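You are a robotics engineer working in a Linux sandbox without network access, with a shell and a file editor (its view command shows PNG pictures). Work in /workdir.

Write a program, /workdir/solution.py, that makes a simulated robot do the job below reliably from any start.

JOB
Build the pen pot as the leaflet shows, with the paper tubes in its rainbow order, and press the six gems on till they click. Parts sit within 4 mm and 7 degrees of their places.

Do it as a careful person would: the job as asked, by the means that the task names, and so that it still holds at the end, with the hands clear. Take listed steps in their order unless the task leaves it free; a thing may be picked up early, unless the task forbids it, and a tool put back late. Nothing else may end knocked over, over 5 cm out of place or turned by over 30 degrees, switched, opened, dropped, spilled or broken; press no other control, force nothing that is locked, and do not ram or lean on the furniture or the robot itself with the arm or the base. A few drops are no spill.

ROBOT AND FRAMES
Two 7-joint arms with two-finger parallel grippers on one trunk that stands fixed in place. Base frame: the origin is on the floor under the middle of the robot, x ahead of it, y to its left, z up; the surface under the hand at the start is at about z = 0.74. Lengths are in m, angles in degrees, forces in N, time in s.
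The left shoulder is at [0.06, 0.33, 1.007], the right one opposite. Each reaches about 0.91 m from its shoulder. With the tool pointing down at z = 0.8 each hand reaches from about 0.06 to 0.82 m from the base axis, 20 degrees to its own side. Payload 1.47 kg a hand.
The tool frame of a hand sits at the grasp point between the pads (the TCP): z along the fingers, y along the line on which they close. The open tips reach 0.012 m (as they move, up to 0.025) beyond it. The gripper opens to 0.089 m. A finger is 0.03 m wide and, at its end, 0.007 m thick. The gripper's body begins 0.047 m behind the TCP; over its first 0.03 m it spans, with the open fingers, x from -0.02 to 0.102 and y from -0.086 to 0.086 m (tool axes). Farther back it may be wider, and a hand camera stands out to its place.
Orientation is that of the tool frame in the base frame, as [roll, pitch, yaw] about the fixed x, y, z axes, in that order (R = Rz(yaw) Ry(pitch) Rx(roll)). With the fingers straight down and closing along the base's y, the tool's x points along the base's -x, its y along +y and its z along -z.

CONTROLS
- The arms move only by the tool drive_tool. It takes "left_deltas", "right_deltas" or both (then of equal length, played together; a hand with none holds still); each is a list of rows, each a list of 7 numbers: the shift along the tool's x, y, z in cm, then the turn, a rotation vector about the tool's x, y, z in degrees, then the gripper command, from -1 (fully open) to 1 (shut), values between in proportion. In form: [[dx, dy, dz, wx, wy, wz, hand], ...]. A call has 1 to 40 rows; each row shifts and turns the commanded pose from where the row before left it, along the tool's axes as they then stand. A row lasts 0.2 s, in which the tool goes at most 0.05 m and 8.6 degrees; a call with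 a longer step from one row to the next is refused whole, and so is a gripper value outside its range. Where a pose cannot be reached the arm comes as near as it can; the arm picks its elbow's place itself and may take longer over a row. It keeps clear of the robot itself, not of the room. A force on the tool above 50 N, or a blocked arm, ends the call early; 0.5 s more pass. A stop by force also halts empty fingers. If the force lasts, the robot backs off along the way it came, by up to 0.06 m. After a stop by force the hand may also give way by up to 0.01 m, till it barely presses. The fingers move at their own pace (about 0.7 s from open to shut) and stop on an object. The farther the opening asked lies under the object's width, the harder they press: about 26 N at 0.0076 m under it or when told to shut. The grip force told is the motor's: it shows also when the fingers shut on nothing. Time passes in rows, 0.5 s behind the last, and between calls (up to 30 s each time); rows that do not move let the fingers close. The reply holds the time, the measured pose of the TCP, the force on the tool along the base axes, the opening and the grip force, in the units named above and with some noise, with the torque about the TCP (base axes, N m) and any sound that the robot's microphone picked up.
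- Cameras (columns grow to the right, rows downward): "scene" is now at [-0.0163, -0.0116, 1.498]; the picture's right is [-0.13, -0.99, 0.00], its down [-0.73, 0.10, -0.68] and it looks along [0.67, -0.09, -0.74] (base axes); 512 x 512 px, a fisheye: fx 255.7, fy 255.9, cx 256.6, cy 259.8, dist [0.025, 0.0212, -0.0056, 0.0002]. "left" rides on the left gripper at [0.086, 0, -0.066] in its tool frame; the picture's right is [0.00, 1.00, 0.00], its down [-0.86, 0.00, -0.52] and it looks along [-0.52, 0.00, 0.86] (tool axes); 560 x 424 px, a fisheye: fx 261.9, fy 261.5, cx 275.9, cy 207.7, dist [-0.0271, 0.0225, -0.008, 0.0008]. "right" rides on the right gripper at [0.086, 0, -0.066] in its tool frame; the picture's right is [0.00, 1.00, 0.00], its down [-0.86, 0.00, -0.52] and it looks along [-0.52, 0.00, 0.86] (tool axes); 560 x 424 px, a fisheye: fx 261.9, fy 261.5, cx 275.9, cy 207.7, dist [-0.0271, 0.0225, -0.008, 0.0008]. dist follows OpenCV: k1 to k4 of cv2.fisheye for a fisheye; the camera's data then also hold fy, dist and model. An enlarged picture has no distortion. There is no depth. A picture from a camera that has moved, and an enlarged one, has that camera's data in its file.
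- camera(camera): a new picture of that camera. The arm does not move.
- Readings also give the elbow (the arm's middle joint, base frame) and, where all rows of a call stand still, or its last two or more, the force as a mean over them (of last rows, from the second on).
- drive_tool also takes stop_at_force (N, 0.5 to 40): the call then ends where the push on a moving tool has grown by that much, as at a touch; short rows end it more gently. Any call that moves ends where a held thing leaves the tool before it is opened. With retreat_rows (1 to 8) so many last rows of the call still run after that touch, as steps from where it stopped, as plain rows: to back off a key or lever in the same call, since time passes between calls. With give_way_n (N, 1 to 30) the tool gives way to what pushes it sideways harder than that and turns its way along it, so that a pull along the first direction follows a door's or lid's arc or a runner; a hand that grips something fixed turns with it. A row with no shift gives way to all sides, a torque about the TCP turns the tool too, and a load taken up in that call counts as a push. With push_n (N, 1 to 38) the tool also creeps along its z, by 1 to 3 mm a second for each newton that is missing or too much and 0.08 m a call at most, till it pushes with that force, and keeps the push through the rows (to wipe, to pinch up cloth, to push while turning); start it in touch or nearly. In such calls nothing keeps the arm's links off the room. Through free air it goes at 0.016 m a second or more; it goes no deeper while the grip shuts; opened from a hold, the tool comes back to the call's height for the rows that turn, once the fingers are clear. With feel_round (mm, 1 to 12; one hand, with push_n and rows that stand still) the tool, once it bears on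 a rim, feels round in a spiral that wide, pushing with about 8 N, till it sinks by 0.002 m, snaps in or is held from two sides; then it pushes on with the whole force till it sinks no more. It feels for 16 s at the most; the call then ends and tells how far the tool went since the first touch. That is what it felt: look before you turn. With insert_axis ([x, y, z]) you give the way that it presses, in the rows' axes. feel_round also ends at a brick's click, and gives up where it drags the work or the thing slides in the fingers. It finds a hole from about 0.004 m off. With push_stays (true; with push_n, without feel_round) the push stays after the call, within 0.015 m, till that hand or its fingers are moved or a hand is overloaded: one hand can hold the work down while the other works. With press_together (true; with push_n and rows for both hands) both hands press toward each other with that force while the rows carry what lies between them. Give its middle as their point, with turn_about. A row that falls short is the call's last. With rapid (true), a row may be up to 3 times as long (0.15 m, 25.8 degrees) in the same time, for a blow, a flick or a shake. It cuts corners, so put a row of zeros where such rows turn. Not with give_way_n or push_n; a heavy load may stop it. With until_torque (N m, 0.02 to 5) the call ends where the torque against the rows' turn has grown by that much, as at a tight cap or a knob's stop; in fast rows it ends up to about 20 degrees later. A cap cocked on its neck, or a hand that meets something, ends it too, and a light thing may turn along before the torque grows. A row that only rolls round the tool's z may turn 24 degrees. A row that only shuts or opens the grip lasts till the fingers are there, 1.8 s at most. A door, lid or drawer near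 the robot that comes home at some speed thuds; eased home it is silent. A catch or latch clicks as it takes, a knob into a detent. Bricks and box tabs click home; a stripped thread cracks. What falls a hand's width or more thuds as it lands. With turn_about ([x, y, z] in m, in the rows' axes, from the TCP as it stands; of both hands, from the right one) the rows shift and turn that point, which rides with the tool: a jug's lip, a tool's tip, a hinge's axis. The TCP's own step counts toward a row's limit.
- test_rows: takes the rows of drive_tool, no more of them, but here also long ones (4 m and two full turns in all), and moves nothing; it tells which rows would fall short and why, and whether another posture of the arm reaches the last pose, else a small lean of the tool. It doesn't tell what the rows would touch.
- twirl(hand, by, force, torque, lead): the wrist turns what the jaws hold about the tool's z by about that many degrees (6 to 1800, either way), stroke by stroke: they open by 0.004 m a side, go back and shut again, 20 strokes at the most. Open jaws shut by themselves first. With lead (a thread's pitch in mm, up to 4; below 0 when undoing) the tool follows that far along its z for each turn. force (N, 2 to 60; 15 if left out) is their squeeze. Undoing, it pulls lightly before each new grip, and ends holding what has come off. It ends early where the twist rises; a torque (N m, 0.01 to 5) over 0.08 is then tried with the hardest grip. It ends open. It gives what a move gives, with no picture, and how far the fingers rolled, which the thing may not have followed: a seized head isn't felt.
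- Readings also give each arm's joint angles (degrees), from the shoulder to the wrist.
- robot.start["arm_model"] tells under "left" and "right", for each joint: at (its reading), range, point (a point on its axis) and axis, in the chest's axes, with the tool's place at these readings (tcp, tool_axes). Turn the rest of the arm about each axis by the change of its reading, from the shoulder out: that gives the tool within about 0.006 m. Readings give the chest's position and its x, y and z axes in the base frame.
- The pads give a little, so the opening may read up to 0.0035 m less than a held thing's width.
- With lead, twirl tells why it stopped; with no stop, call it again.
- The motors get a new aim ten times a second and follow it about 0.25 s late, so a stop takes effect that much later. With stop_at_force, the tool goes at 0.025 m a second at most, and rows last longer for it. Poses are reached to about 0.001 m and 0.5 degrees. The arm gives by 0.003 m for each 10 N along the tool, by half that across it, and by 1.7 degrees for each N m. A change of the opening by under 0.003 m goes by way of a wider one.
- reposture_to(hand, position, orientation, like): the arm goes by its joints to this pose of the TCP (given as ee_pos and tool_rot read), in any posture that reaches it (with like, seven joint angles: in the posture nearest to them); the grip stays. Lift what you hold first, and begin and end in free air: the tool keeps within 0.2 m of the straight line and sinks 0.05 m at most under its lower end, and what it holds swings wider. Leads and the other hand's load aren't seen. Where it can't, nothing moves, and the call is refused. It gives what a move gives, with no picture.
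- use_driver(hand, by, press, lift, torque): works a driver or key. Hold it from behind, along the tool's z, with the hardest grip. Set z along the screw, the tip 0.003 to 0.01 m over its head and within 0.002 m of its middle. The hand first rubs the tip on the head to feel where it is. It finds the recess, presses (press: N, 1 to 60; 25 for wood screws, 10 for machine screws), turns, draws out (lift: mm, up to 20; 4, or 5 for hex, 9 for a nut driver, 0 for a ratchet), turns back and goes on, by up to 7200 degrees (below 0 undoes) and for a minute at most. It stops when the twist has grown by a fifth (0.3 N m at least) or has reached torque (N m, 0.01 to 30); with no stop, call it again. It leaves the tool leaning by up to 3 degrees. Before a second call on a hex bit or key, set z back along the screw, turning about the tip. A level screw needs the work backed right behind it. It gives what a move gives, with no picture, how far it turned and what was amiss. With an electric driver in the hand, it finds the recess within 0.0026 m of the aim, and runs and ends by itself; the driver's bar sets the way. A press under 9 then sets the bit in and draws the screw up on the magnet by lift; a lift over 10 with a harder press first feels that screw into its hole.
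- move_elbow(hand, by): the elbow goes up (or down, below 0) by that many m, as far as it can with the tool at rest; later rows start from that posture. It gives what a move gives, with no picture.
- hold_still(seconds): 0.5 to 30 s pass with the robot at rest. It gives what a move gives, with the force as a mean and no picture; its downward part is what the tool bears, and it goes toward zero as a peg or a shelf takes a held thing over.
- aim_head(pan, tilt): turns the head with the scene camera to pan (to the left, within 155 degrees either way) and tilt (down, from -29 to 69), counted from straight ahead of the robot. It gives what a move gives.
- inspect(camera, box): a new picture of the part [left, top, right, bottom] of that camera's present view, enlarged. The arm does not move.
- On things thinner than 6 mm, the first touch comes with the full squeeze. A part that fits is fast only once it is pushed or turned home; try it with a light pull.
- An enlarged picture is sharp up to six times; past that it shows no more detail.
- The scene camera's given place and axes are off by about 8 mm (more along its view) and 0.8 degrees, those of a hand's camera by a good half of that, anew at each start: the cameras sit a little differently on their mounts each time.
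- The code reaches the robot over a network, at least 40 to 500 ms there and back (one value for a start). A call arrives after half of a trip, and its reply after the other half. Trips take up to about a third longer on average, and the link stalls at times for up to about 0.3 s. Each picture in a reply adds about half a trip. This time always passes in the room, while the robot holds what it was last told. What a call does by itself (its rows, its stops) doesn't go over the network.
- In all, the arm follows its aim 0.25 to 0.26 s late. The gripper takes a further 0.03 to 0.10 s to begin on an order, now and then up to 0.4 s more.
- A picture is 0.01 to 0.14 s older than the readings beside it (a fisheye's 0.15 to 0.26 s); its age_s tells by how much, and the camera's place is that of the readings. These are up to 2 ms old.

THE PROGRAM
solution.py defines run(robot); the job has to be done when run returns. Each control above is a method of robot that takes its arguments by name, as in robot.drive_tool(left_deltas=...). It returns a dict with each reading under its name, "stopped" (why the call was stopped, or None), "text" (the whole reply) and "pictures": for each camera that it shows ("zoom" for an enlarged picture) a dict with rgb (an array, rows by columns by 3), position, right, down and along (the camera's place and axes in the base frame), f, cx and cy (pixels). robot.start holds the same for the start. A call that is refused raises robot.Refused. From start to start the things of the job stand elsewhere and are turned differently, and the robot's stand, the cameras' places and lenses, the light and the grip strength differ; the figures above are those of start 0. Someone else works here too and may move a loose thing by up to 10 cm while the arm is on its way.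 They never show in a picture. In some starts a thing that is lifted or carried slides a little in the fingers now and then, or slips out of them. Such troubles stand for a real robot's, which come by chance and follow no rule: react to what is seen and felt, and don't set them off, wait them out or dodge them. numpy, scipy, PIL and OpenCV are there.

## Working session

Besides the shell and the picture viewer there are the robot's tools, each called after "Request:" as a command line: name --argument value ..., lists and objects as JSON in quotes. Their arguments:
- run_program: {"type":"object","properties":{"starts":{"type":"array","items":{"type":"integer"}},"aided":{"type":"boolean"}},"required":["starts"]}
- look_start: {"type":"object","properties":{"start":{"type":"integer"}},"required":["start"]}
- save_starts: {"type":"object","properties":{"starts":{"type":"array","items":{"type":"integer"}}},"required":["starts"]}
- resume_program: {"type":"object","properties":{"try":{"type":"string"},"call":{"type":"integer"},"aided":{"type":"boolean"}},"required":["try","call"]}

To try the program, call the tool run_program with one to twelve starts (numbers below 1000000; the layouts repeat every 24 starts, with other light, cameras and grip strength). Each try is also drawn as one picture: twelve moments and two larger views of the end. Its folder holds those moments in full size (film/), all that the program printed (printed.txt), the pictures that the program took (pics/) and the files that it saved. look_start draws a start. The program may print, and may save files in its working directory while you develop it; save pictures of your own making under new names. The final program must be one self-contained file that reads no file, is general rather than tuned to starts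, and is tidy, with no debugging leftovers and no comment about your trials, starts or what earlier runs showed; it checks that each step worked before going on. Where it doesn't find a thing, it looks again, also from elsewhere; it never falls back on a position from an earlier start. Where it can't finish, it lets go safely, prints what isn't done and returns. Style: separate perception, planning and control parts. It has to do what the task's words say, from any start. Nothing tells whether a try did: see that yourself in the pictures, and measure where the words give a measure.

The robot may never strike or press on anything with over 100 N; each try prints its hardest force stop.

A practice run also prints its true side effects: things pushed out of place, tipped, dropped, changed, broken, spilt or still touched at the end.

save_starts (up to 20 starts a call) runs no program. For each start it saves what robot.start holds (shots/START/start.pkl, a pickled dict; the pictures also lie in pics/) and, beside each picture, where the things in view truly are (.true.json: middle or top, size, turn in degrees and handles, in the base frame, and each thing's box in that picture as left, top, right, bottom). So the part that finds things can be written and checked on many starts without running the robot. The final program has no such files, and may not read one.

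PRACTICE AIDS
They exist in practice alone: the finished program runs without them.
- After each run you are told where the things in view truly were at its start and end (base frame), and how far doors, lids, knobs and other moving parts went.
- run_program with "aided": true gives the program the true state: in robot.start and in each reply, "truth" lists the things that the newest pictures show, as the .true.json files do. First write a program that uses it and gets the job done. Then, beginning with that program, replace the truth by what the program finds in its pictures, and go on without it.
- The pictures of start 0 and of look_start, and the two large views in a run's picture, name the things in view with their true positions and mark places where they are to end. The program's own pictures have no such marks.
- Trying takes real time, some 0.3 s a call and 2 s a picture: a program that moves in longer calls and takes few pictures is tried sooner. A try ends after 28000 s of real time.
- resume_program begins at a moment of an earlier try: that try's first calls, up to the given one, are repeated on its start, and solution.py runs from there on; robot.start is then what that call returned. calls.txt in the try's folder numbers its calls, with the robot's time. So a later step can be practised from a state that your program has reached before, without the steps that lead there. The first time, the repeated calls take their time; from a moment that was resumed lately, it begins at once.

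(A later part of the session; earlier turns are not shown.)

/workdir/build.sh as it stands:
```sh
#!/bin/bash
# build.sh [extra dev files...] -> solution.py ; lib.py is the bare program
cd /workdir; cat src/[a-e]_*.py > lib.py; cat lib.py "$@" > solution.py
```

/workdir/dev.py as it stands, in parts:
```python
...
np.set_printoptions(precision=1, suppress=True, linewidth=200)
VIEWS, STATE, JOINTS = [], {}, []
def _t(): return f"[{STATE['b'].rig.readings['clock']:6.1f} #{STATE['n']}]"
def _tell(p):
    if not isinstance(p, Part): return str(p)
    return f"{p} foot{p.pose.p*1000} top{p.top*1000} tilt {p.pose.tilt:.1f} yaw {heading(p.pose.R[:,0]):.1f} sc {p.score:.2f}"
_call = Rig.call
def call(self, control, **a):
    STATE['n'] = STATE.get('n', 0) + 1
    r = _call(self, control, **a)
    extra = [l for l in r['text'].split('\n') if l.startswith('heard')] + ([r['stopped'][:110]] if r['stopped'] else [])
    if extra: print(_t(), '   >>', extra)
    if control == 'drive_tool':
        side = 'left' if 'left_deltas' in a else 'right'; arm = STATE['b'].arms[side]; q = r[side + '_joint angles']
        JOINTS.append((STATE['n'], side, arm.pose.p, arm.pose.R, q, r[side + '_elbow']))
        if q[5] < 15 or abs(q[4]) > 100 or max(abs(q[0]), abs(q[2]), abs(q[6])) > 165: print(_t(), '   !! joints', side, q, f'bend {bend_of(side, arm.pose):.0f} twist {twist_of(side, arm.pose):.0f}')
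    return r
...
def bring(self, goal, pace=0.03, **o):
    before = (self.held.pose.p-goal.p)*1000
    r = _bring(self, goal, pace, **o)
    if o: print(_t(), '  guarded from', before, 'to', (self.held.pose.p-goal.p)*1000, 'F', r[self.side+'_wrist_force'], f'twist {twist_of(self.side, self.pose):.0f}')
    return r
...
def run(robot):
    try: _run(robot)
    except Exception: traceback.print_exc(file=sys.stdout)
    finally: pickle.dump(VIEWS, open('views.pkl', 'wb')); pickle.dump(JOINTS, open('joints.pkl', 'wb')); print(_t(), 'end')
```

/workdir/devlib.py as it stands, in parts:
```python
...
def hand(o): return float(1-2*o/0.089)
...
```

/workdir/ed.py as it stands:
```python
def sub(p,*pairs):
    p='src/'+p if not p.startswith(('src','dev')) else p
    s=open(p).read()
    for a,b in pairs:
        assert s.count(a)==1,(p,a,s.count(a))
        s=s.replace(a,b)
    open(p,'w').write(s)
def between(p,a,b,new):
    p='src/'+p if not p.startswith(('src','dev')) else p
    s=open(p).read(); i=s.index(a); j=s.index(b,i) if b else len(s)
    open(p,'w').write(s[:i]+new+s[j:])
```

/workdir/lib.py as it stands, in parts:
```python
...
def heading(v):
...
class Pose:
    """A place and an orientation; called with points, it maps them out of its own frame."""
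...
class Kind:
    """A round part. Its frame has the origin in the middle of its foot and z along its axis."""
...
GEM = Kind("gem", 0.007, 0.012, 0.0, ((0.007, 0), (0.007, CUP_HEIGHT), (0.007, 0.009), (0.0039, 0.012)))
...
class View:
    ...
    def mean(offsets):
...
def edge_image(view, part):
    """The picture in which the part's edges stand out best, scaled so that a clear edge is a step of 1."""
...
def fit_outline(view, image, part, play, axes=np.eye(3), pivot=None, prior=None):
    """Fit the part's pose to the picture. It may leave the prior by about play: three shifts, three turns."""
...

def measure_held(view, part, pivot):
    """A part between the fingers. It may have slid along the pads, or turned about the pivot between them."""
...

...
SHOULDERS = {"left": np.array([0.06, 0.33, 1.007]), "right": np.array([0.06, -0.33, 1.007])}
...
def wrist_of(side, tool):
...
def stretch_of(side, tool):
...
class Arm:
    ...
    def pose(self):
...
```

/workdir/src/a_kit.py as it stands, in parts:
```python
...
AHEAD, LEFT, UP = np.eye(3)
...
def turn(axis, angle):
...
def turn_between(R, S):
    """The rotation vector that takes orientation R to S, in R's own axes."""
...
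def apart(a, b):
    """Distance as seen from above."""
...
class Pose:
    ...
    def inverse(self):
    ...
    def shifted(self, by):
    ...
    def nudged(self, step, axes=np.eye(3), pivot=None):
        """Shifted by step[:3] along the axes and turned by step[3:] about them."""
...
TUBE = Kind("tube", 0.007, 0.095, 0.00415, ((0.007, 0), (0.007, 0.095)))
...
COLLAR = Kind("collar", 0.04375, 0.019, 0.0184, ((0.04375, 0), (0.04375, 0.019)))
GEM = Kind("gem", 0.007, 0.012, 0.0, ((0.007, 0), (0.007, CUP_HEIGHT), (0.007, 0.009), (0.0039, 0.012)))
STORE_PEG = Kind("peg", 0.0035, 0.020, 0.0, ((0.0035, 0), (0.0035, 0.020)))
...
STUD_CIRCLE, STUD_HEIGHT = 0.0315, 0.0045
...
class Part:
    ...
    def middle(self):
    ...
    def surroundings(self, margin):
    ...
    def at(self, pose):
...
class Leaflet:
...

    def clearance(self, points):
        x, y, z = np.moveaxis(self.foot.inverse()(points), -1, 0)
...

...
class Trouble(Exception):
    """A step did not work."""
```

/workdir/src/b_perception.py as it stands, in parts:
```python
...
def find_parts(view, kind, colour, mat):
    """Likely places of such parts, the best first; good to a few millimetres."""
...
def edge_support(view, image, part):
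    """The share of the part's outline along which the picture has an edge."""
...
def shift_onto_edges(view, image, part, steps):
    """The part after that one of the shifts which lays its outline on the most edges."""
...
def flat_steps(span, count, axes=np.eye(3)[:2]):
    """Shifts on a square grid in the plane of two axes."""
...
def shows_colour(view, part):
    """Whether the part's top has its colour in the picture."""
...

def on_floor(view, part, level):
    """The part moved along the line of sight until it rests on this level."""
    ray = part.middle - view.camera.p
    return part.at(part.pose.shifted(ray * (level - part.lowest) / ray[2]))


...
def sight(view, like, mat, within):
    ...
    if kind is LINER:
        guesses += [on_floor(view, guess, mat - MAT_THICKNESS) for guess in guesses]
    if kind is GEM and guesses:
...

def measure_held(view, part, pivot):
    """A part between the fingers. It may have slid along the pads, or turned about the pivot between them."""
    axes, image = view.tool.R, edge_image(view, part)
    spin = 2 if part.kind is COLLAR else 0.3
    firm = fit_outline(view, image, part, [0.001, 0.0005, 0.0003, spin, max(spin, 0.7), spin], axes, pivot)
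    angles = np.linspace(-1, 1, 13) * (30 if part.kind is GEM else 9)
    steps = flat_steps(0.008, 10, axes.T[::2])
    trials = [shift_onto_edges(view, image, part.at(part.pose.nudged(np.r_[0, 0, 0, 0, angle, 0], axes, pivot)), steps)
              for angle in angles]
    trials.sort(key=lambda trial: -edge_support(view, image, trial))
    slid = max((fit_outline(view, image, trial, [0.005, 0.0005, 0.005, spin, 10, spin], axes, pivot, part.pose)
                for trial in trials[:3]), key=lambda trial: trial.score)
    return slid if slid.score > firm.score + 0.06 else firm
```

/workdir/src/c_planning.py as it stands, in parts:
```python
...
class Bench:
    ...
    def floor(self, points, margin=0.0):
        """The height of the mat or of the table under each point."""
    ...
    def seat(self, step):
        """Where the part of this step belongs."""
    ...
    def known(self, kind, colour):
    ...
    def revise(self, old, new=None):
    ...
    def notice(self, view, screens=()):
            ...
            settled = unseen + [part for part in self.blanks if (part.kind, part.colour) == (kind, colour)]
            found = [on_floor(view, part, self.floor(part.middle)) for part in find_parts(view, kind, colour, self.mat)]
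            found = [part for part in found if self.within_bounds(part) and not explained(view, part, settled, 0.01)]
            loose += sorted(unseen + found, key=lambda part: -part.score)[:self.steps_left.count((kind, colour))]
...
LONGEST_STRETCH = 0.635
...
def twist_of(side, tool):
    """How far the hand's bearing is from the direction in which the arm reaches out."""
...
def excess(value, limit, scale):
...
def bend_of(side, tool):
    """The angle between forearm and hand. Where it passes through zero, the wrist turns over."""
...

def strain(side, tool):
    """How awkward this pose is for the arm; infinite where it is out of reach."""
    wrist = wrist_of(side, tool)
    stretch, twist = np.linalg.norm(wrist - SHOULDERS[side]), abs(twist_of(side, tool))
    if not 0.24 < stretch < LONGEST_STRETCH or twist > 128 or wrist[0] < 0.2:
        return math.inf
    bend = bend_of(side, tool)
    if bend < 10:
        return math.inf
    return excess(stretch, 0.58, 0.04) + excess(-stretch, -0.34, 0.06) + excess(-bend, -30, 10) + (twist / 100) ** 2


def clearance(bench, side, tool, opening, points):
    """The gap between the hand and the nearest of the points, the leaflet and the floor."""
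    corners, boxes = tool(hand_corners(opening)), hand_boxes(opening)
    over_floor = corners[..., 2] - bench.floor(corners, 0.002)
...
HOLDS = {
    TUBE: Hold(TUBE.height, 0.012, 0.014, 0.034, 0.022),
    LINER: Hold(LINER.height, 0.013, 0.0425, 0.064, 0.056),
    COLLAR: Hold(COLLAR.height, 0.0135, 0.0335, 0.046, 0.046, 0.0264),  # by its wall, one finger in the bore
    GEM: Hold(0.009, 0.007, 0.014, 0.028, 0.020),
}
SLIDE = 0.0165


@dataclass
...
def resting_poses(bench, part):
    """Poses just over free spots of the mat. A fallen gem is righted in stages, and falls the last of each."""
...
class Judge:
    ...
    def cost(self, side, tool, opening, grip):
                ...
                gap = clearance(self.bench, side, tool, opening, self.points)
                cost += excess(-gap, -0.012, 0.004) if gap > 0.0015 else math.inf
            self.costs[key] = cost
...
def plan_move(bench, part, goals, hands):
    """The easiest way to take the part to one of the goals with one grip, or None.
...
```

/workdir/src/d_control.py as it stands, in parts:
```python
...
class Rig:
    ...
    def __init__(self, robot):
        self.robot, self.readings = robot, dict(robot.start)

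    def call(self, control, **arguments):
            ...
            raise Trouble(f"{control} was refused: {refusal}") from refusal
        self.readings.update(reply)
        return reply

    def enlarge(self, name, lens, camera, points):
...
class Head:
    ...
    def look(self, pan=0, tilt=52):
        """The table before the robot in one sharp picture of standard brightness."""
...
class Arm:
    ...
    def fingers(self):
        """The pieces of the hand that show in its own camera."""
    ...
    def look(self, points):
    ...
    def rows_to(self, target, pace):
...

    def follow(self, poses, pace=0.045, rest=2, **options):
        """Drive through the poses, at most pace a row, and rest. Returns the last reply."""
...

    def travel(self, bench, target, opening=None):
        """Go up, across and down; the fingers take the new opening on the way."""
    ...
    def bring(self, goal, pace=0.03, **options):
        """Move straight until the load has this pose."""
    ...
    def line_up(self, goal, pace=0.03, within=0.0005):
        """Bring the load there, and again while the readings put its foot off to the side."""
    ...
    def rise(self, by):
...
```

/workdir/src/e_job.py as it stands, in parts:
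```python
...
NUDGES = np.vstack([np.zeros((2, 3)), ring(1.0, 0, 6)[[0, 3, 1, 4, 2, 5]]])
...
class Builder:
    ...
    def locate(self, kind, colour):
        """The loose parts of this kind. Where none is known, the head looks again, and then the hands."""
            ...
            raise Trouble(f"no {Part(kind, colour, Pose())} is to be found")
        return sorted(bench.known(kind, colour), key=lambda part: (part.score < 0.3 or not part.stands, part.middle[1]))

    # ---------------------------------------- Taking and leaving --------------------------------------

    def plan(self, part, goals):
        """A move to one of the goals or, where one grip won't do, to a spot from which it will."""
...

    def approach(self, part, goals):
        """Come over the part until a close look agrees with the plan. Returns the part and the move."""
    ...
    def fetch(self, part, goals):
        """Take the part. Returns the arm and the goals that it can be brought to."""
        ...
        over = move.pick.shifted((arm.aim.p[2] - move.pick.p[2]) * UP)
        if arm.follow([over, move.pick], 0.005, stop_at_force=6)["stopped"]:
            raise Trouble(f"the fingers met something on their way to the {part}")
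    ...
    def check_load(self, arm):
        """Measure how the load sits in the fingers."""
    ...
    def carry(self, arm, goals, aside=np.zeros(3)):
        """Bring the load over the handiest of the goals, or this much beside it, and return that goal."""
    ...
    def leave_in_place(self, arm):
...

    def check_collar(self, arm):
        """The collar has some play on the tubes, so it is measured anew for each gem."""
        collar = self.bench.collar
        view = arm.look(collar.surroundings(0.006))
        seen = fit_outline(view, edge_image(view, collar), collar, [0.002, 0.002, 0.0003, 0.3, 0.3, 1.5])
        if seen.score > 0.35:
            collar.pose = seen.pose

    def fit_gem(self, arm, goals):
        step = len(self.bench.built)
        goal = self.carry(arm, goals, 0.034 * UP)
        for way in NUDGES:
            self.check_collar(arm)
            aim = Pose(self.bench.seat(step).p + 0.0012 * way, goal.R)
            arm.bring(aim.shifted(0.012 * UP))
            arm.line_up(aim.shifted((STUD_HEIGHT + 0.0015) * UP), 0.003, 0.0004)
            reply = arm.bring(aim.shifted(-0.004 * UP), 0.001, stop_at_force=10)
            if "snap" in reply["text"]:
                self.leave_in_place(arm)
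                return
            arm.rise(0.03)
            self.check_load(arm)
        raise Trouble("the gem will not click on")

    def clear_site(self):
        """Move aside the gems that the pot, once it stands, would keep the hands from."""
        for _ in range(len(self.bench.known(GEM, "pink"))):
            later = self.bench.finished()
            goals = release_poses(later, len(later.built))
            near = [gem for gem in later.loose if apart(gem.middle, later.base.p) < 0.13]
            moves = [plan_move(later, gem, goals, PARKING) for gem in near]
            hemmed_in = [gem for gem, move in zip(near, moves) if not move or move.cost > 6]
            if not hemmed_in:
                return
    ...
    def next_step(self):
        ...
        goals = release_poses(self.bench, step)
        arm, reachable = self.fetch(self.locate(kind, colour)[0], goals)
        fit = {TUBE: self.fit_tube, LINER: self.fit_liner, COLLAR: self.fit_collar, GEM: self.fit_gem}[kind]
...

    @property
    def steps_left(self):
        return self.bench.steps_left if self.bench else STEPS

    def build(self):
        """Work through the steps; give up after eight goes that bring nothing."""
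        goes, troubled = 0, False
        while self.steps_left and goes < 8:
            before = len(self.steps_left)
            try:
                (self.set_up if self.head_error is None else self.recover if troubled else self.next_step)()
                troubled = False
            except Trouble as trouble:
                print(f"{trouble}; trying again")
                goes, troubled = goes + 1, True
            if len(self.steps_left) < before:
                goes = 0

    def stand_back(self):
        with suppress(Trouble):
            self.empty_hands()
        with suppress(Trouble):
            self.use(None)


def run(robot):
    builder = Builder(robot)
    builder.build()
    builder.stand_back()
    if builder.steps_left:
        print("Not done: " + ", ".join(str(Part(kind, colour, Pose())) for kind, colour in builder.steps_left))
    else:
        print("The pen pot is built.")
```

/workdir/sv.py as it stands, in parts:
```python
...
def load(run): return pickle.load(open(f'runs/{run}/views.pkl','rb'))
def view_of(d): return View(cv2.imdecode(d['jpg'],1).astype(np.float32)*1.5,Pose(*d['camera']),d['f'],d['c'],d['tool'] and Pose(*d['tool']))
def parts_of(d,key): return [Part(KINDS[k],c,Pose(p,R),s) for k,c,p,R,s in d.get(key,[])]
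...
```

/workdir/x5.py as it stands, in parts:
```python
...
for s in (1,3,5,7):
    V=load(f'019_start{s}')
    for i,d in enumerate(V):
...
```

View /workdir/v/b.png

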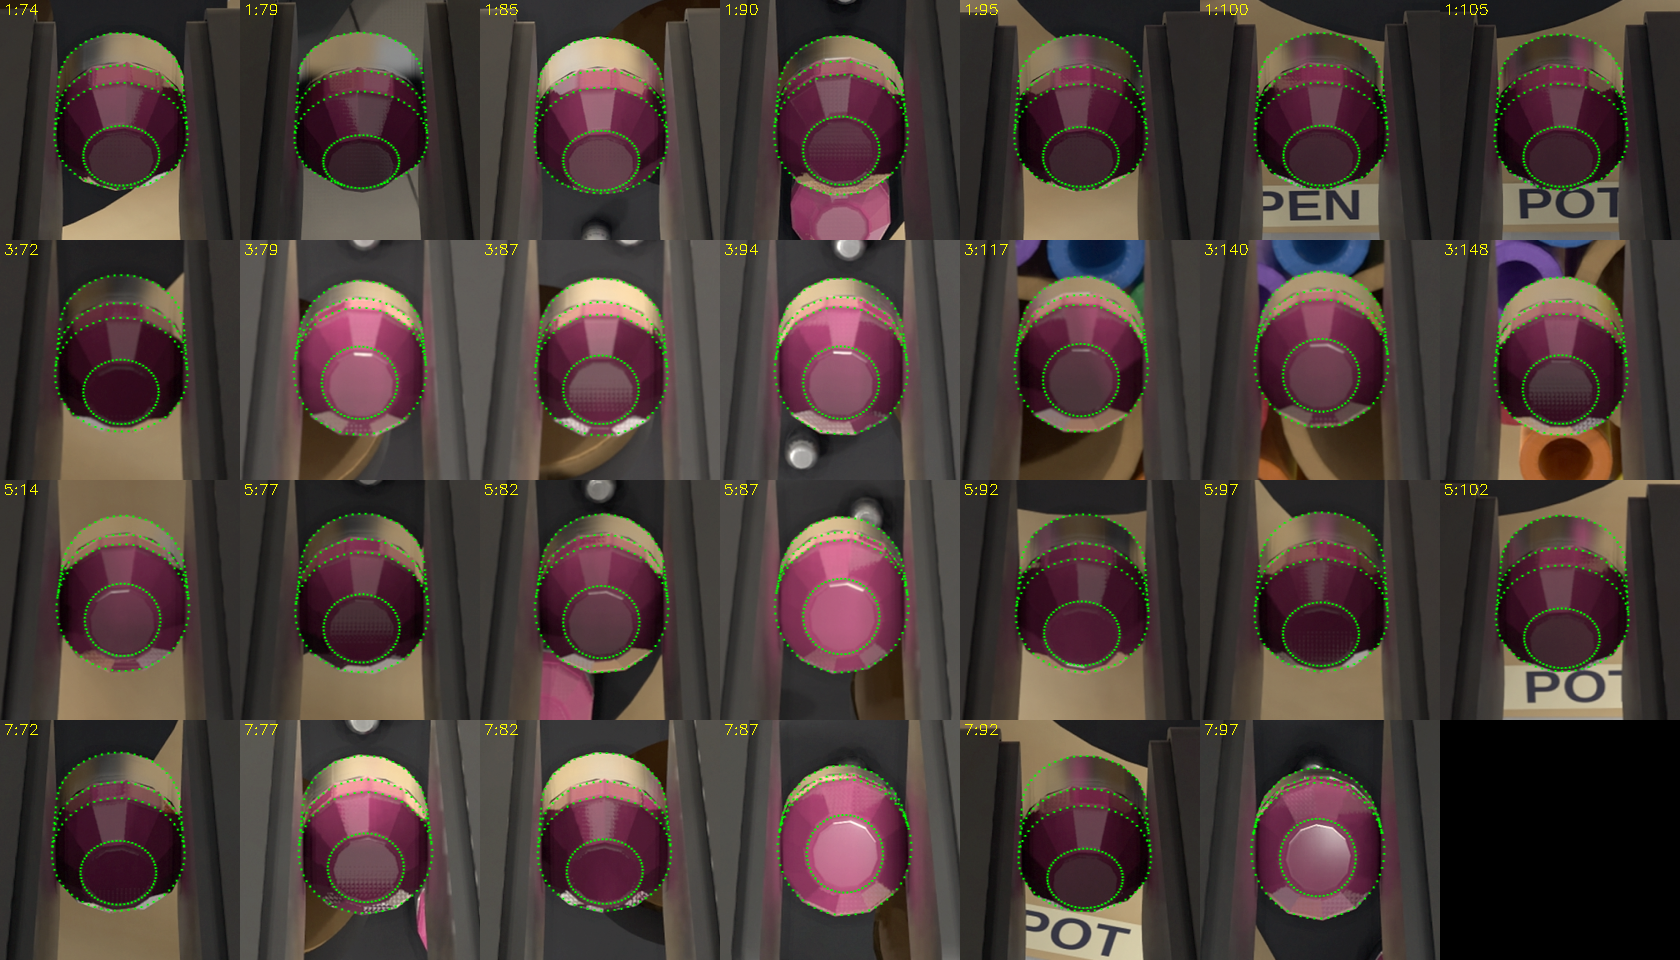

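```bash
cd /workdir && cat > x4.py <<'E'
from sv import *
d=[]
for s in (1,3,5,7):
    for n,side,p,R,q,e in pickle.load(open(f'runs/019_start{s}/joints.pkl','rb')):
        t=Pose(p,R); w=wrist_of(side,t)-SHOULDERS[side]; d.append((stretch_of(side,t),q[3],heading(w)*(-1 if side=='left' else 1),abs(e[1]),e[0]))
d=np.array(d)
for lo in np.arange(.58,.66,.01):
    m=(d[:,0]>lo)&(d[:,0]<lo+.01)
    if m.any(): print(f'{lo:.2f}',m.sum(),d[m,1].min(),d[m,1].max())
for lo in range(20,65,5):
    m=(d[:,2]>lo)&(d[:,2]<lo+5)
    if m.any(): print(lo,m.sum(),f'{d[m,3].min():.3f} {d[m,4].min():.3f}')
E
python x4.py; grep -h -o "stopped in row.*" runs/01[0-7]*/printed.txt | cut -c1-330 | sed 's/[0-9.]\+/N/g' | sort | uniq -c | sort -rn | head -5
cat > x6.py <<'E'
from sv import *
import lib
D=[]
for s in (1,3,5,7):
    V=load(f'019_start{s}')
    for i,d in enumerate(V):
        if d['tag']=='measure_held' and d['like'][0][0]=='gem' and V[i-1]['tag']=='sight':
            v=view_of(d); like=parts_of(d,'like')[0]; D.append((v,like,edge_image(v,like)))
def ev(prof):
    K=Kind('gem',.007,prof[-1][1],0,prof); sc=[];dz=[];dx=[]
    for v,like,im in D:
        like=replace(like,kind=K); pivot=like.pose((0,0,.005))
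        f=fit_outline(v,im,like,[0.001, 0.0005, 0.0003, .3,.7,.3],v.tool.R,pivot); sc.append(f.score); dx.append((f.middle-like.middle)@v.tool.R[:,0])
        g=fit_outline(v,im,f,[0.005, 0.0005, 0.005, .3,.7,.3],v.tool.R,pivot,like.pose); dz.append((g.middle-f.middle)[2])
    print(np.array(prof).ravel()*1000,f'score {np.mean(sc):.3f} min {np.min(sc):.2f} dx {np.mean(dx)*1000:.2f}±{np.std(dx)*1000:.2f} free dz {np.mean(dz)*1000:.2f}±{np.std(dz)*1000:.2f}')
np.set_printoptions(precision=2)
ev(GEM.profile)
for rt in(.0035,.0033):
    for rs in (.007,.0068):
        for hg in (.009,.0085):
            ev(((.007,0),(.007,.006),(rs,hg),(rt,.012)))
ev(((.007,0),(.007,.0055),(.0069,.0085),(.0035,.012)));ev(((.007,0),(.007,.0065),(.0069,.009),(.0035,.012)));ev(((.007,0),(.007,.006),(.0069,.009),(.0035,.0125)));ev(((.007,0),(.007,.006),(.0069,.0085),(.0035,.0115)))
E
python x6.py
```

```text
0.58 123 69.1 76.3
0.59 92 66.1 71.9
0.60 65 59.9 67.4
0.61 77 54.3 62.2
0.62 57 47.7 56.6
0.63 11 41.8 49.7
0.64 3 28.4 38.3
20 211 0.152 0.061
25 330 0.183 0.130
30 151 0.127 0.120
35 100 0.080 0.108
40 62 0.074 0.085
45 39 0.042 0.022
50 5 0.047 0.049
55 11 0.034 0.032
60 4 0.077 -0.049
     16 stopped in row N (right hand): the force on the tool changed by as much as was asked; the commanded pose now lies on the row's line, as far along as the tool got
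     14 stopped in row N (right hand): the force on the tool changed by as much as was asked; the commanded pose now lies on the row's line, as far along as the tool got"]
      2 stopped in row N (left hand): the force on the tool changed by as much as was asked; the commanded pose now lies on the row's line, as far along as the tool got
      1 stopped in row N (left hand): the force on the tool changed by as much as was asked; the commanded pose now lies on the row's line, as far along as the tool got"]
[ 7.   0.   7.   6.   7.   9.   3.9 12. ] score 0.780 min 0.67 dx 0.28±0.31 free dz 0.67±0.87
[ 7.   0.   7.   6.   7.   9.   3.5 12. ] score 0.820 min 0.69 dx 0.25±0.29 free dz 0.25±0.34
[ 7.   0.   7.   6.   7.   8.5  3.5 12. ] score 0.805 min 0.73 dx 0.22±0.29 free dz 1.14±0.90
[ 7.   0.   7.   6.   6.8  9.   3.5 12. ] score 0.824 min 0.74 dx 0.34±0.30 free dz 1.18±0.61
[ 7.   0.   7.   6.   6.8  8.5  3.5 12. ] score 0.772 min 0.65 dx 0.27±0.26 free dz 2.18±1.48
[ 7.   0.   7.   6.   7.   9.   3.3 12. ] score 0.857 min 0.64 dx 0.27±0.31 free dz 0.55±0.43
[ 7.   0.   7.   6.   7.   8.5  3.3 12. ] score 0.845 min 0.72 dx 0.22±0.30 free dz 1.37±0.42
[ 7.   0.   7.   6.   6.8  9.   3.3 12. ] score 0.861 min 0.74 dx 0.37±0.31 free dz 1.64±0.57
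[ 7.   0.   7.   6.   6.8  8.5  3.3 12. ] score 0.834 min 0.75 dx 0.34±0.32 free dz 2.29±0.57
[ 7.   0.   7.   5.5  6.9  8.5  3.5 12. ] score 0.814 min 0.75 dx 0.17±0.29 free dz 1.59±1.16
[ 7.   0.   7.   6.5  6.9  9.   3.5 12. ] score 0.811 min 0.68 dx 0.35±0.31 free dz 0.85±0.46
[ 7.   0.   7.   6.   6.9  9.   3.5 12.5] score 0.824 min 0.65 dx 0.26±0.30 free dz 0.61±1.02
[ 7.   0.   7.   6.   6.9  8.5  3.5 11.5] score 0.815 min 0.58 dx 0.23±0.33 free dz 2.05±0.47
```

```bash
cd /workdir && python - <<'E'
from ed import *
sub('a_kit.py',('(0.0039, 0.012)','(0.0034, 0.012)'))
between('b_perception.py','def measure_held(',None,'''def measure_held(view, part, pivot):
    """A part between the fingers. It is taken to sit as before, unless the picture speaks clearly against that.

    It may have slid along the pads, most likely downward, or turned about the pivot between them.
    """
    axes, image = view.tool.R, edge_image(view, part)
    level = np.column_stack([np.cross(axes[:, 1], -UP), axes[:, 1], -UP])
    spin = 2 if part.kind is COLLAR else 0.3
    firm = fit_outline(view, image, part, [0.0007, 0.0005, 0.0003, spin, max(spin, 0.7), spin], axes, pivot)
    if firm.score > 0.75:
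        return firm
    sunk = shift_onto_edges(view, image, part, np.arange(-0.003, 0.012, 0.0005)[:, None] * -UP)
    sunk = fit_outline(view, image, sunk, [0.0005, 0.0005, 0.005, spin, 2, spin], level, pivot, part.pose)
    angles = np.linspace(-1, 1, 13) * (30 if part.kind is GEM else 12)
    steps = flat_steps(0.01, 12, axes.T[::2])
    trials = [shift_onto_edges(view, image, part.at(part.pose.nudged(np.r_[0, 0, 0, 0, angle, 0], axes, pivot)), steps)
              for angle in angles]
    trials.sort(key=lambda trial: -edge_support(view, image, trial))
    slid = max((fit_outline(view, image, trial, [0.005, 0.0005, 0.005, spin, 10, spin], axes, pivot, part.pose)
                for trial in trials[:3]), key=lambda trial: trial.score)
    return max((firm, 0), (sunk, 0.08), (slid, 0.2), key=lambda way: way[0].score - way[1])[0]
''')
between('c_planning.py','def strain(side, tool):','def clearance(','''def strain(side, tool):
    """How awkward this pose is for the arm; it climbs steeply toward the limits and is infinite beyond them."""
    wrist = wrist_of(side, tool)
    reach = wrist - SHOULDERS[side]
    stretch, twist = np.linalg.norm(reach), abs(twist_of(side, tool))
    if not 0.24 < stretch < LONGEST_STRETCH + 0.008 or twist > 132 or wrist[0] < 0.2:
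        return math.inf
    bend, across = bend_of(side, tool), -heading(reach) * np.sign(SHOULDERS[side][1])
    if bend < 5:
        return math.inf
    return (excess(stretch, 0.58, 0.04) + excess(stretch, LONGEST_STRETCH - 0.005, 0.002) + excess(-stretch, -0.34, 0.06)
            + excess(-bend, -30, 7) + excess(across, 46, 4) + (twist / 100) ** 2 + excess(twist, 120, 3))


''')
sub('c_planning.py',('''                cost += excess(-gap, -0.012, 0.004) if gap > 0.0015 else math.inf''','''                cost += excess(-gap, -0.012, 0.004) + excess(-gap, -0.003, 0.0005) if gap > 0.001 else math.inf'''),
('''SLIDE = 0.0165
''','''SLIDE = 0.0165
AWKWARD = 14  # a move that costs more is better made in two
'''))
sub('d_control.py',('''        self.robot, self.readings = robot, dict(robot.start)
''','''        self.robot, self.readings, self.snaps = robot, dict(robot.start), 0
'''),('''        self.readings.update(reply)
''','''        self.readings.update(reply)
        self.snaps += any(line.startswith("heard") and "snap" in line for line in reply["text"].splitlines())
'''))
between('d_control.py','    def follow(self','    def travel(','''    @property
    def astray(self):
        return (np.linalg.norm(self.pose.p - self.aim.p) > 0.006
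                or np.linalg.norm(turn_between(self.aim.R, self.pose.R)) > 3)

    def drive(self, poses, pace, **options):
        """Send the rows that lead through the poses. Returns why they were stopped, or None."""
        rows = [row for pose in poses for row in self.rows_to(pose, pace)]
        self.parked = False
        for first in range(0, len(rows), 40):
            stopped = self.rig.call("drive_tool", **{self.side + "_deltas": rows[first:first + 40]}, **options)["stopped"]
            if stopped:
                self.aim = self.pose
                return stopped
        return None

    def follow(self, poses, pace=0.045, rest=2, **options):
        """Drive through the poses, at most pace a row, and rest. Returns whether a touch stopped the hand."""
        poses, guarded = [*poses] + [poses[-1]] * rest, "stop_at_force" in options
        stopped = self.drive(poses, pace, **options)
        if self.load and self.asked == 0 and self.opening < HOLDS[self.load.kind].width / 2:
            stopped = "the held thing left the tool"
        if stopped and "left the tool" in stopped:
            lost, self.load = self.load, None
            if lost:
                raise Trouble(f"the {lost} slipped out of the fingers")
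            stopped = self.drive(poses, pace, **options)
        if guarded:
            return bool(stopped)
        if self.astray:
            stopped = self.drive([self.aim] * 4, pace)
        if stopped or self.astray:
            self.aim = self.pose
            raise Trouble(f"the {self.side} arm did not get through: {stopped or 'it fell short'}")
        # The arm's own aim cannot be read: the one kept here leans toward where the arm is found to be.
        self.aim = Pose((self.aim.p + self.pose.p) / 2, self.aim.R @ turn(turn_between(self.aim.R, self.pose.R), 0.5))
        return False

''')
sub('e_job.py',('''stop_at_force=6)["stopped"]:''','''stop_at_force=6):'''))
between('e_job.py','    def plan(self','    def approach(','''    def direct_move(self, part, goals):
        """The move that takes the part to one of the goals with one easy grip, or None."""
        hands = {side: arm.aim for side, arm in self.arms.items()}
        move = (part.stands or part.kind is not GEM) and plan_move(self.bench, part, goals, hands)
        return move if move and move.cost < AWKWARD else None

    def plan(self, part, goals):
        """A move to one of the goals or, where one grip won't do, to a spot from which it will."""
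        hands = {side: arm.aim for side, arm in self.arms.items()}
        move = self.direct_move(part, goals) or plan_move(self.bench, part, resting_poses(self.bench, part), hands)
        if not move:
            self.bench.revise(part)
            raise Trouble(f"there is no room to take the {part}")
        return move

    def choose(self, parts, goals):
        """The part that is easiest to bring to the goals; doubtful sightings come last."""
        def effort(part):
            move = self.direct_move(part, goals)
            return (move.cost if move else AWKWARD) + AWKWARD * (part.score < 0.3)
        return min(parts, key=effort) if len(parts) > 1 else parts[0]

''')
sub('e_job.py',('''        return sorted(bench.known(kind, colour), key=lambda part: (part.score < 0.3 or not part.stands, part.middle[1]))
''','''        return bench.known(kind, colour)
'''),('self.fetch(self.locate(kind, colour)[0], goals)','self.fetch(self.choose(self.locate(kind, colour), goals), goals)'))
between('e_job.py','    def check_collar(','    def clear_site(','''    def check_collar(self, arm):
        """The collar has some play on the tubes, so it is measured anew for each gem."""
        collar = self.bench.collar
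        view = arm.look(collar.surroundings(0.006))
        seen = fit_outline(view, edge_image(view, collar), collar, [0.002, 0.002, 0.0003, 0.3, 0.3, 1.5])
        if seen.score < 0.35 and not shows_colour(view, collar):
            raise Trouble("the collar is not in its place")
        if seen.score > 0.35:
            collar.pose = seen.pose

    def fit_gem(self, arm, goals):
        """Press the gem on its stud. One that stays on top of the stud tells by that how deep it sits in the hand."""
        step, snaps = len(self.bench.built), self.rig.snaps
        goal = self.carry(arm, goals, 0.034 * UP)
        for way in NUDGES:
            self.check_collar(arm)
            aim = Pose(self.bench.seat(step).p + 0.0012 * way, goal.R)
            arm.bring(aim.shifted(0.012 * UP))
            arm.line_up(aim.shifted((STUD_HEIGHT + 0.0015) * UP), 0.003, 0.0005)
            touched = arm.bring(aim.shifted(-0.009 * UP), 0.001, stop_at_force=7)
            if self.rig.snaps > snaps:
                self.leave_in_place(arm)
                return
            contact = arm.pose
            arm.rise(0.03)
            self.check_load(arm)
            gem = arm.load.at(contact @ arm.load.pose)
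            if touched and abs(gem.pose.p[2] - aim.p[2] - STUD_HEIGHT) > 0.001:
                gem = on_floor(contact @ arm.mount, gem, aim.p[2] + STUD_HEIGHT)
                arm.load = gem.at(contact.inverse() @ gem.pose)
        raise Trouble("the gem will not click on")

''')
sub('b_perception.py',('''def on_floor(view, part, level):
    """The part moved along the line of sight until it rests on this level."""
    ray = part.middle - view.camera.p''','''def on_floor(camera, part, level):
    """The part moved along the line of sight until it rests on this level."""
    ray = part.middle - camera.p'''),('on_floor(view, part, level)\n','on_floor(view.camera, part, level)\n'),('on_floor(view, guess,','on_floor(view.camera, guess,'))
sub('c_planning.py',('''            found = [on_floor(view, part, self.floor(part.middle)) for part in find_parts(view, kind, colour, self.mat)]
''','''            found = find_parts(view, kind, colour, self.mat)
            found = [on_floor(view.camera, part, self.floor(part.middle)) for part in found]
'''))
sub('dev.py',("VIEWS, STATE, JOINTS = [], {}, []\n","""VIEWS, STATE, JOINTS = [], {}, []
_print, LOG = print, []
def print(*a, file=None):
    line = ' '.join(map(str, a)); LOG.append(line)
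    if not line.startswith('['): _print(f"{STATE['b'].rig.readings['clock']:.0f}s step {len(STATE['b'].bench.built) if STATE['b'].bench else '-'}", line.replace('; trying again', '')[:150])
"""),("print(_t(), 'end')","print(_t(), 'end'); open('log.txt', 'w').write('\\n'.join(LOG) + '\\n')"),
("r[self.side+'_wrist_force']","self.rig.readings[self.side+'_wrist_force']"),("[r['stopped'][:110]]","[r['stopped'][:75]]"))
E
./build.sh dev.py; cat > x7.py <<'E'
from sv import *
rng=np.random.default_rng(0)
R={}
for s in (1,3,5,7):
    V=load(f'019_start{s}')
    for i,d in enumerate(V):
        if d['tag']=='measure_held' and V[i-1]['tag']=='sight':
            v=view_of(d); like=parts_of(d,'like')[0]; k=like.kind
            if k is TUBE and i%3: continue
            pv=lambda p:p.pose((0,0,HOLDS[k].level-.004))
            true=measure_held(v,like,pv(like)); R.setdefault((k.name,'none'),[]).append([apart(true.pose.p,like.pose.p)*1000,(true.pose.p-like.pose.p)[2]*1000,true.score])
            side=np.cross(v.tool.R[:,1],UP)
            for name,sh,ang in (('down2',-.002*UP,0),('down5',-.005*UP,0),('side3',.003*side,0),('rot6',0*UP,6),('mix',-.003*UP+.002*side,-5)):
                prior=true.at(true.pose.nudged(np.r_[-sh@v.tool.R,0,-ang,0],v.tool.R,pv(true)))
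                g=measure_held(v,prior,pv(prior)); R.setdefault((k.name,name),[]).append([apart(g.pose.p,true.pose.p)*1000,(g.pose.p-true.pose.p)[2]*1000,g.score])
for k,r in R.items():
    r=np.abs(r); print(k,len(r),'lat',np.percentile(r[:,0],[50,90,100]),'z',np.percentile(r[:,1],[50,90,100]),f'sc {r[:,2].min():.2f}')
E
python x7.py
```

```text
('tube', 'none') 18 lat [1.7 2.2 2.3] z [0.4 0.5 0.6] sc 0.78
('tube', 'down2') 18 lat [0.5 0.6 0.6] z [1.9 2.2 2.3] sc 0.83
('tube', 'down5') 18 lat [0.3 0.4 0.5] z [0.9 1.7 1.8] sc 0.84
('tube', 'side3') 18 lat [0.4 0.9 1.6] z [1.5 2.9 3.3] sc 0.68
('tube', 'rot6') 18 lat [0.3 2.6 8.8] z [0.9 1.7 1.8] sc 0.67
('tube', 'mix') 18 lat [3.6 9.1 9.2] z [2.4 3.4 3.5] sc 0.68
('liner', 'none') 4 lat [0.9 1.2 1.3] z [0.2 0.4 0.5] sc 0.88
('liner', 'down2') 4 lat [0.1 0.1 0.1] z [0.1 0.2 0.2] sc 0.90
('liner', 'down5') 4 lat [0.1 0.1 0.1] z [0.1 0.2 0.2] sc 0.90
('liner', 'side3') 4 lat [0.1 0.1 0.1] z [0.1 0.2 0.2] sc 0.91
('liner', 'rot6') 4 lat [0.1 0.1 0.1] z [0.1 0.2 0.2] sc 0.91
('liner', 'mix') 4 lat [0.1 0.1 0.1] z [0.1 0.2 0.2] sc 0.90
('collar', 'none') 4 lat [1.  1.1 1.1] z [0.1 0.2 0.3] sc 0.76
('collar', 'down2') 4 lat [0.1 0.2 0.2] z [0.1 0.2 0.2] sc 0.76
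('collar', 'down5') 4 lat [0.1 0.2 0.2] z [0.1 0.2 0.2] sc 0.75
('collar', 'side3') 4 lat [0.1 0.2 0.2] z [0.1 0.3 0.3] sc 0.76
('collar', 'rot6') 4 lat [0.1 0.1 0.1] z [0.1 0.1 0.1] sc 0.76
('collar', 'mix') 4 lat [0.5 0.6 0.6] z [0.5 0.7 0.7] sc 0.70
('gem', 'none') 27 lat [0.3 0.6 1. ] z [0.1 0.2 0.5] sc 0.67
('gem', 'down2') 27 lat [0.9 1.2 1.4] z [1.8 2.  2. ] sc 0.64
('gem', 'down5') 27 lat [0.2 0.3 0.3] z [0.3 0.5 0.9] sc 0.65
('gem', 'side3') 27 lat [0.3 1.8 2.6] z [0.5 2.4 3.1] sc 0.71
('gem', 'rot6') 27 lat [0.6 1.  1. ] z [0.2 0.4 0.6] sc 0.63
('gem', 'mix') 27 lat [1.3 2.6 3. ] z [1.7 2.8 3. ] sc 0.62
```

```bash
cd /workdir && python - <<'E'
from ed import *
sub('b_perception.py',('''    if firm.score > 0.75:
        return firm
''','''    doubt = 0.14 if part.kind is GEM else 0.06  # a gem's circles lie so close that a wrong fit finds edges too
    if firm.score > 1 - 1.5 * doubt:
        return firm
'''),('(sunk, 0.08), (slid, 0.2)','(sunk, doubt / 2), (slid, doubt)'))
E
./build.sh dev.py; python x7.py | grep -v "liner\|collar"; python test_plan.py 0 3 6 2>&1 | tail -20 | cut -c1-250
```

```text
('tube', 'none') 18 lat [1.7 2.2 2.3] z [0.4 0.5 2.1] sc 0.82
('tube', 'down2') 18 lat [0.5 0.6 0.6] z [1.9 2.2 2.2] sc 0.83
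('tube', 'down5') 18 lat [0.3 0.4 0.5] z [0.8 1.7 1.7] sc 0.84
('tube', 'side3') 18 lat [0.4 0.6 0.9] z [1.3 2.2 2.4] sc 0.83
('tube', 'rot6') 18 lat [0.3 0.4 0.7] z [1.  1.7 1.8] sc 0.81
('tube', 'mix') 18 lat [0.4 0.6 0.8] z [1.3 2.2 2.4] sc 0.82
('gem', 'none') 27 lat [0.3 0.6 1. ] z [0.1 0.2 0.5] sc 0.67
('gem', 'down2') 27 lat [0.9 1.2 1.4] z [1.8 2.  2. ] sc 0.64
('gem', 'down5') 27 lat [0.2 0.3 0.3] z [0.3 0.5 0.9] sc 0.65
('gem', 'side3') 27 lat [0.3 1.1 2.6] z [0.5 2.1 3.1] sc 0.71
('gem', 'rot6') 27 lat [0.2 0.7 1. ] z [0.4 0.6 1. ] sc 0.63
('gem', 'mix') 27 lat [1.2 2.6 3. ] z [1.6 2.8 3. ] sc 0.62
0 [ 695. -105.  748.] t:r7/12>-2(1.1) t:r13/18>-2(0.7) t:r19/12>-3(0.8) t:r8/18>-4(0.6) t:r13/18>-5(0.7) t:r19/18>-6(0.9) t:r-4/24>8(2.0) t:r2/30>38(2.7) t:l-2/24>5(2.1) t:l-12/24>6(1.4) t:l-20/24>-9(1.7) t:l-46/30>-8(2.5) l:l-53/30>-11(2.7) c:l-25/2
3 [695.  45. 748.] t:r-5/18>-14(1.7) t:r1/24>-13(1.2) t:r36/24>1(2.1) t:r12/24>1(1.7) t:r30/24>-1(2.5) t:r22/24>-2(2.0) t:l-8/12>7(1.1) t:l-3/18>8(0.7) t:l-14/18>9(0.8) t:l-9/18>10(0.7) t:l-2/12>11(0.4) t:l-14/12>12(0.9) l:l-8/12>9(0.9) c:l28/-0>47(2
6 [595.  45. 748.] t:r-9/12>-18(1.1) t:r-1/12>-18(0.4) t:r4/12>-18(0.6) t:r-6/12>-19(0.4) t:r-3/12>-20(0.6) t:r5/12>-21(0.7) t:l-6/12>11(0.9) t:l-1/12>12(0.3) t:l-14/12>13(0.6) t:l-7/12>15(0.5) t:l0/12>16(0.3) t:l-14/12>16(0.7) l:l-25/12>13(0.9) c:l-
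```

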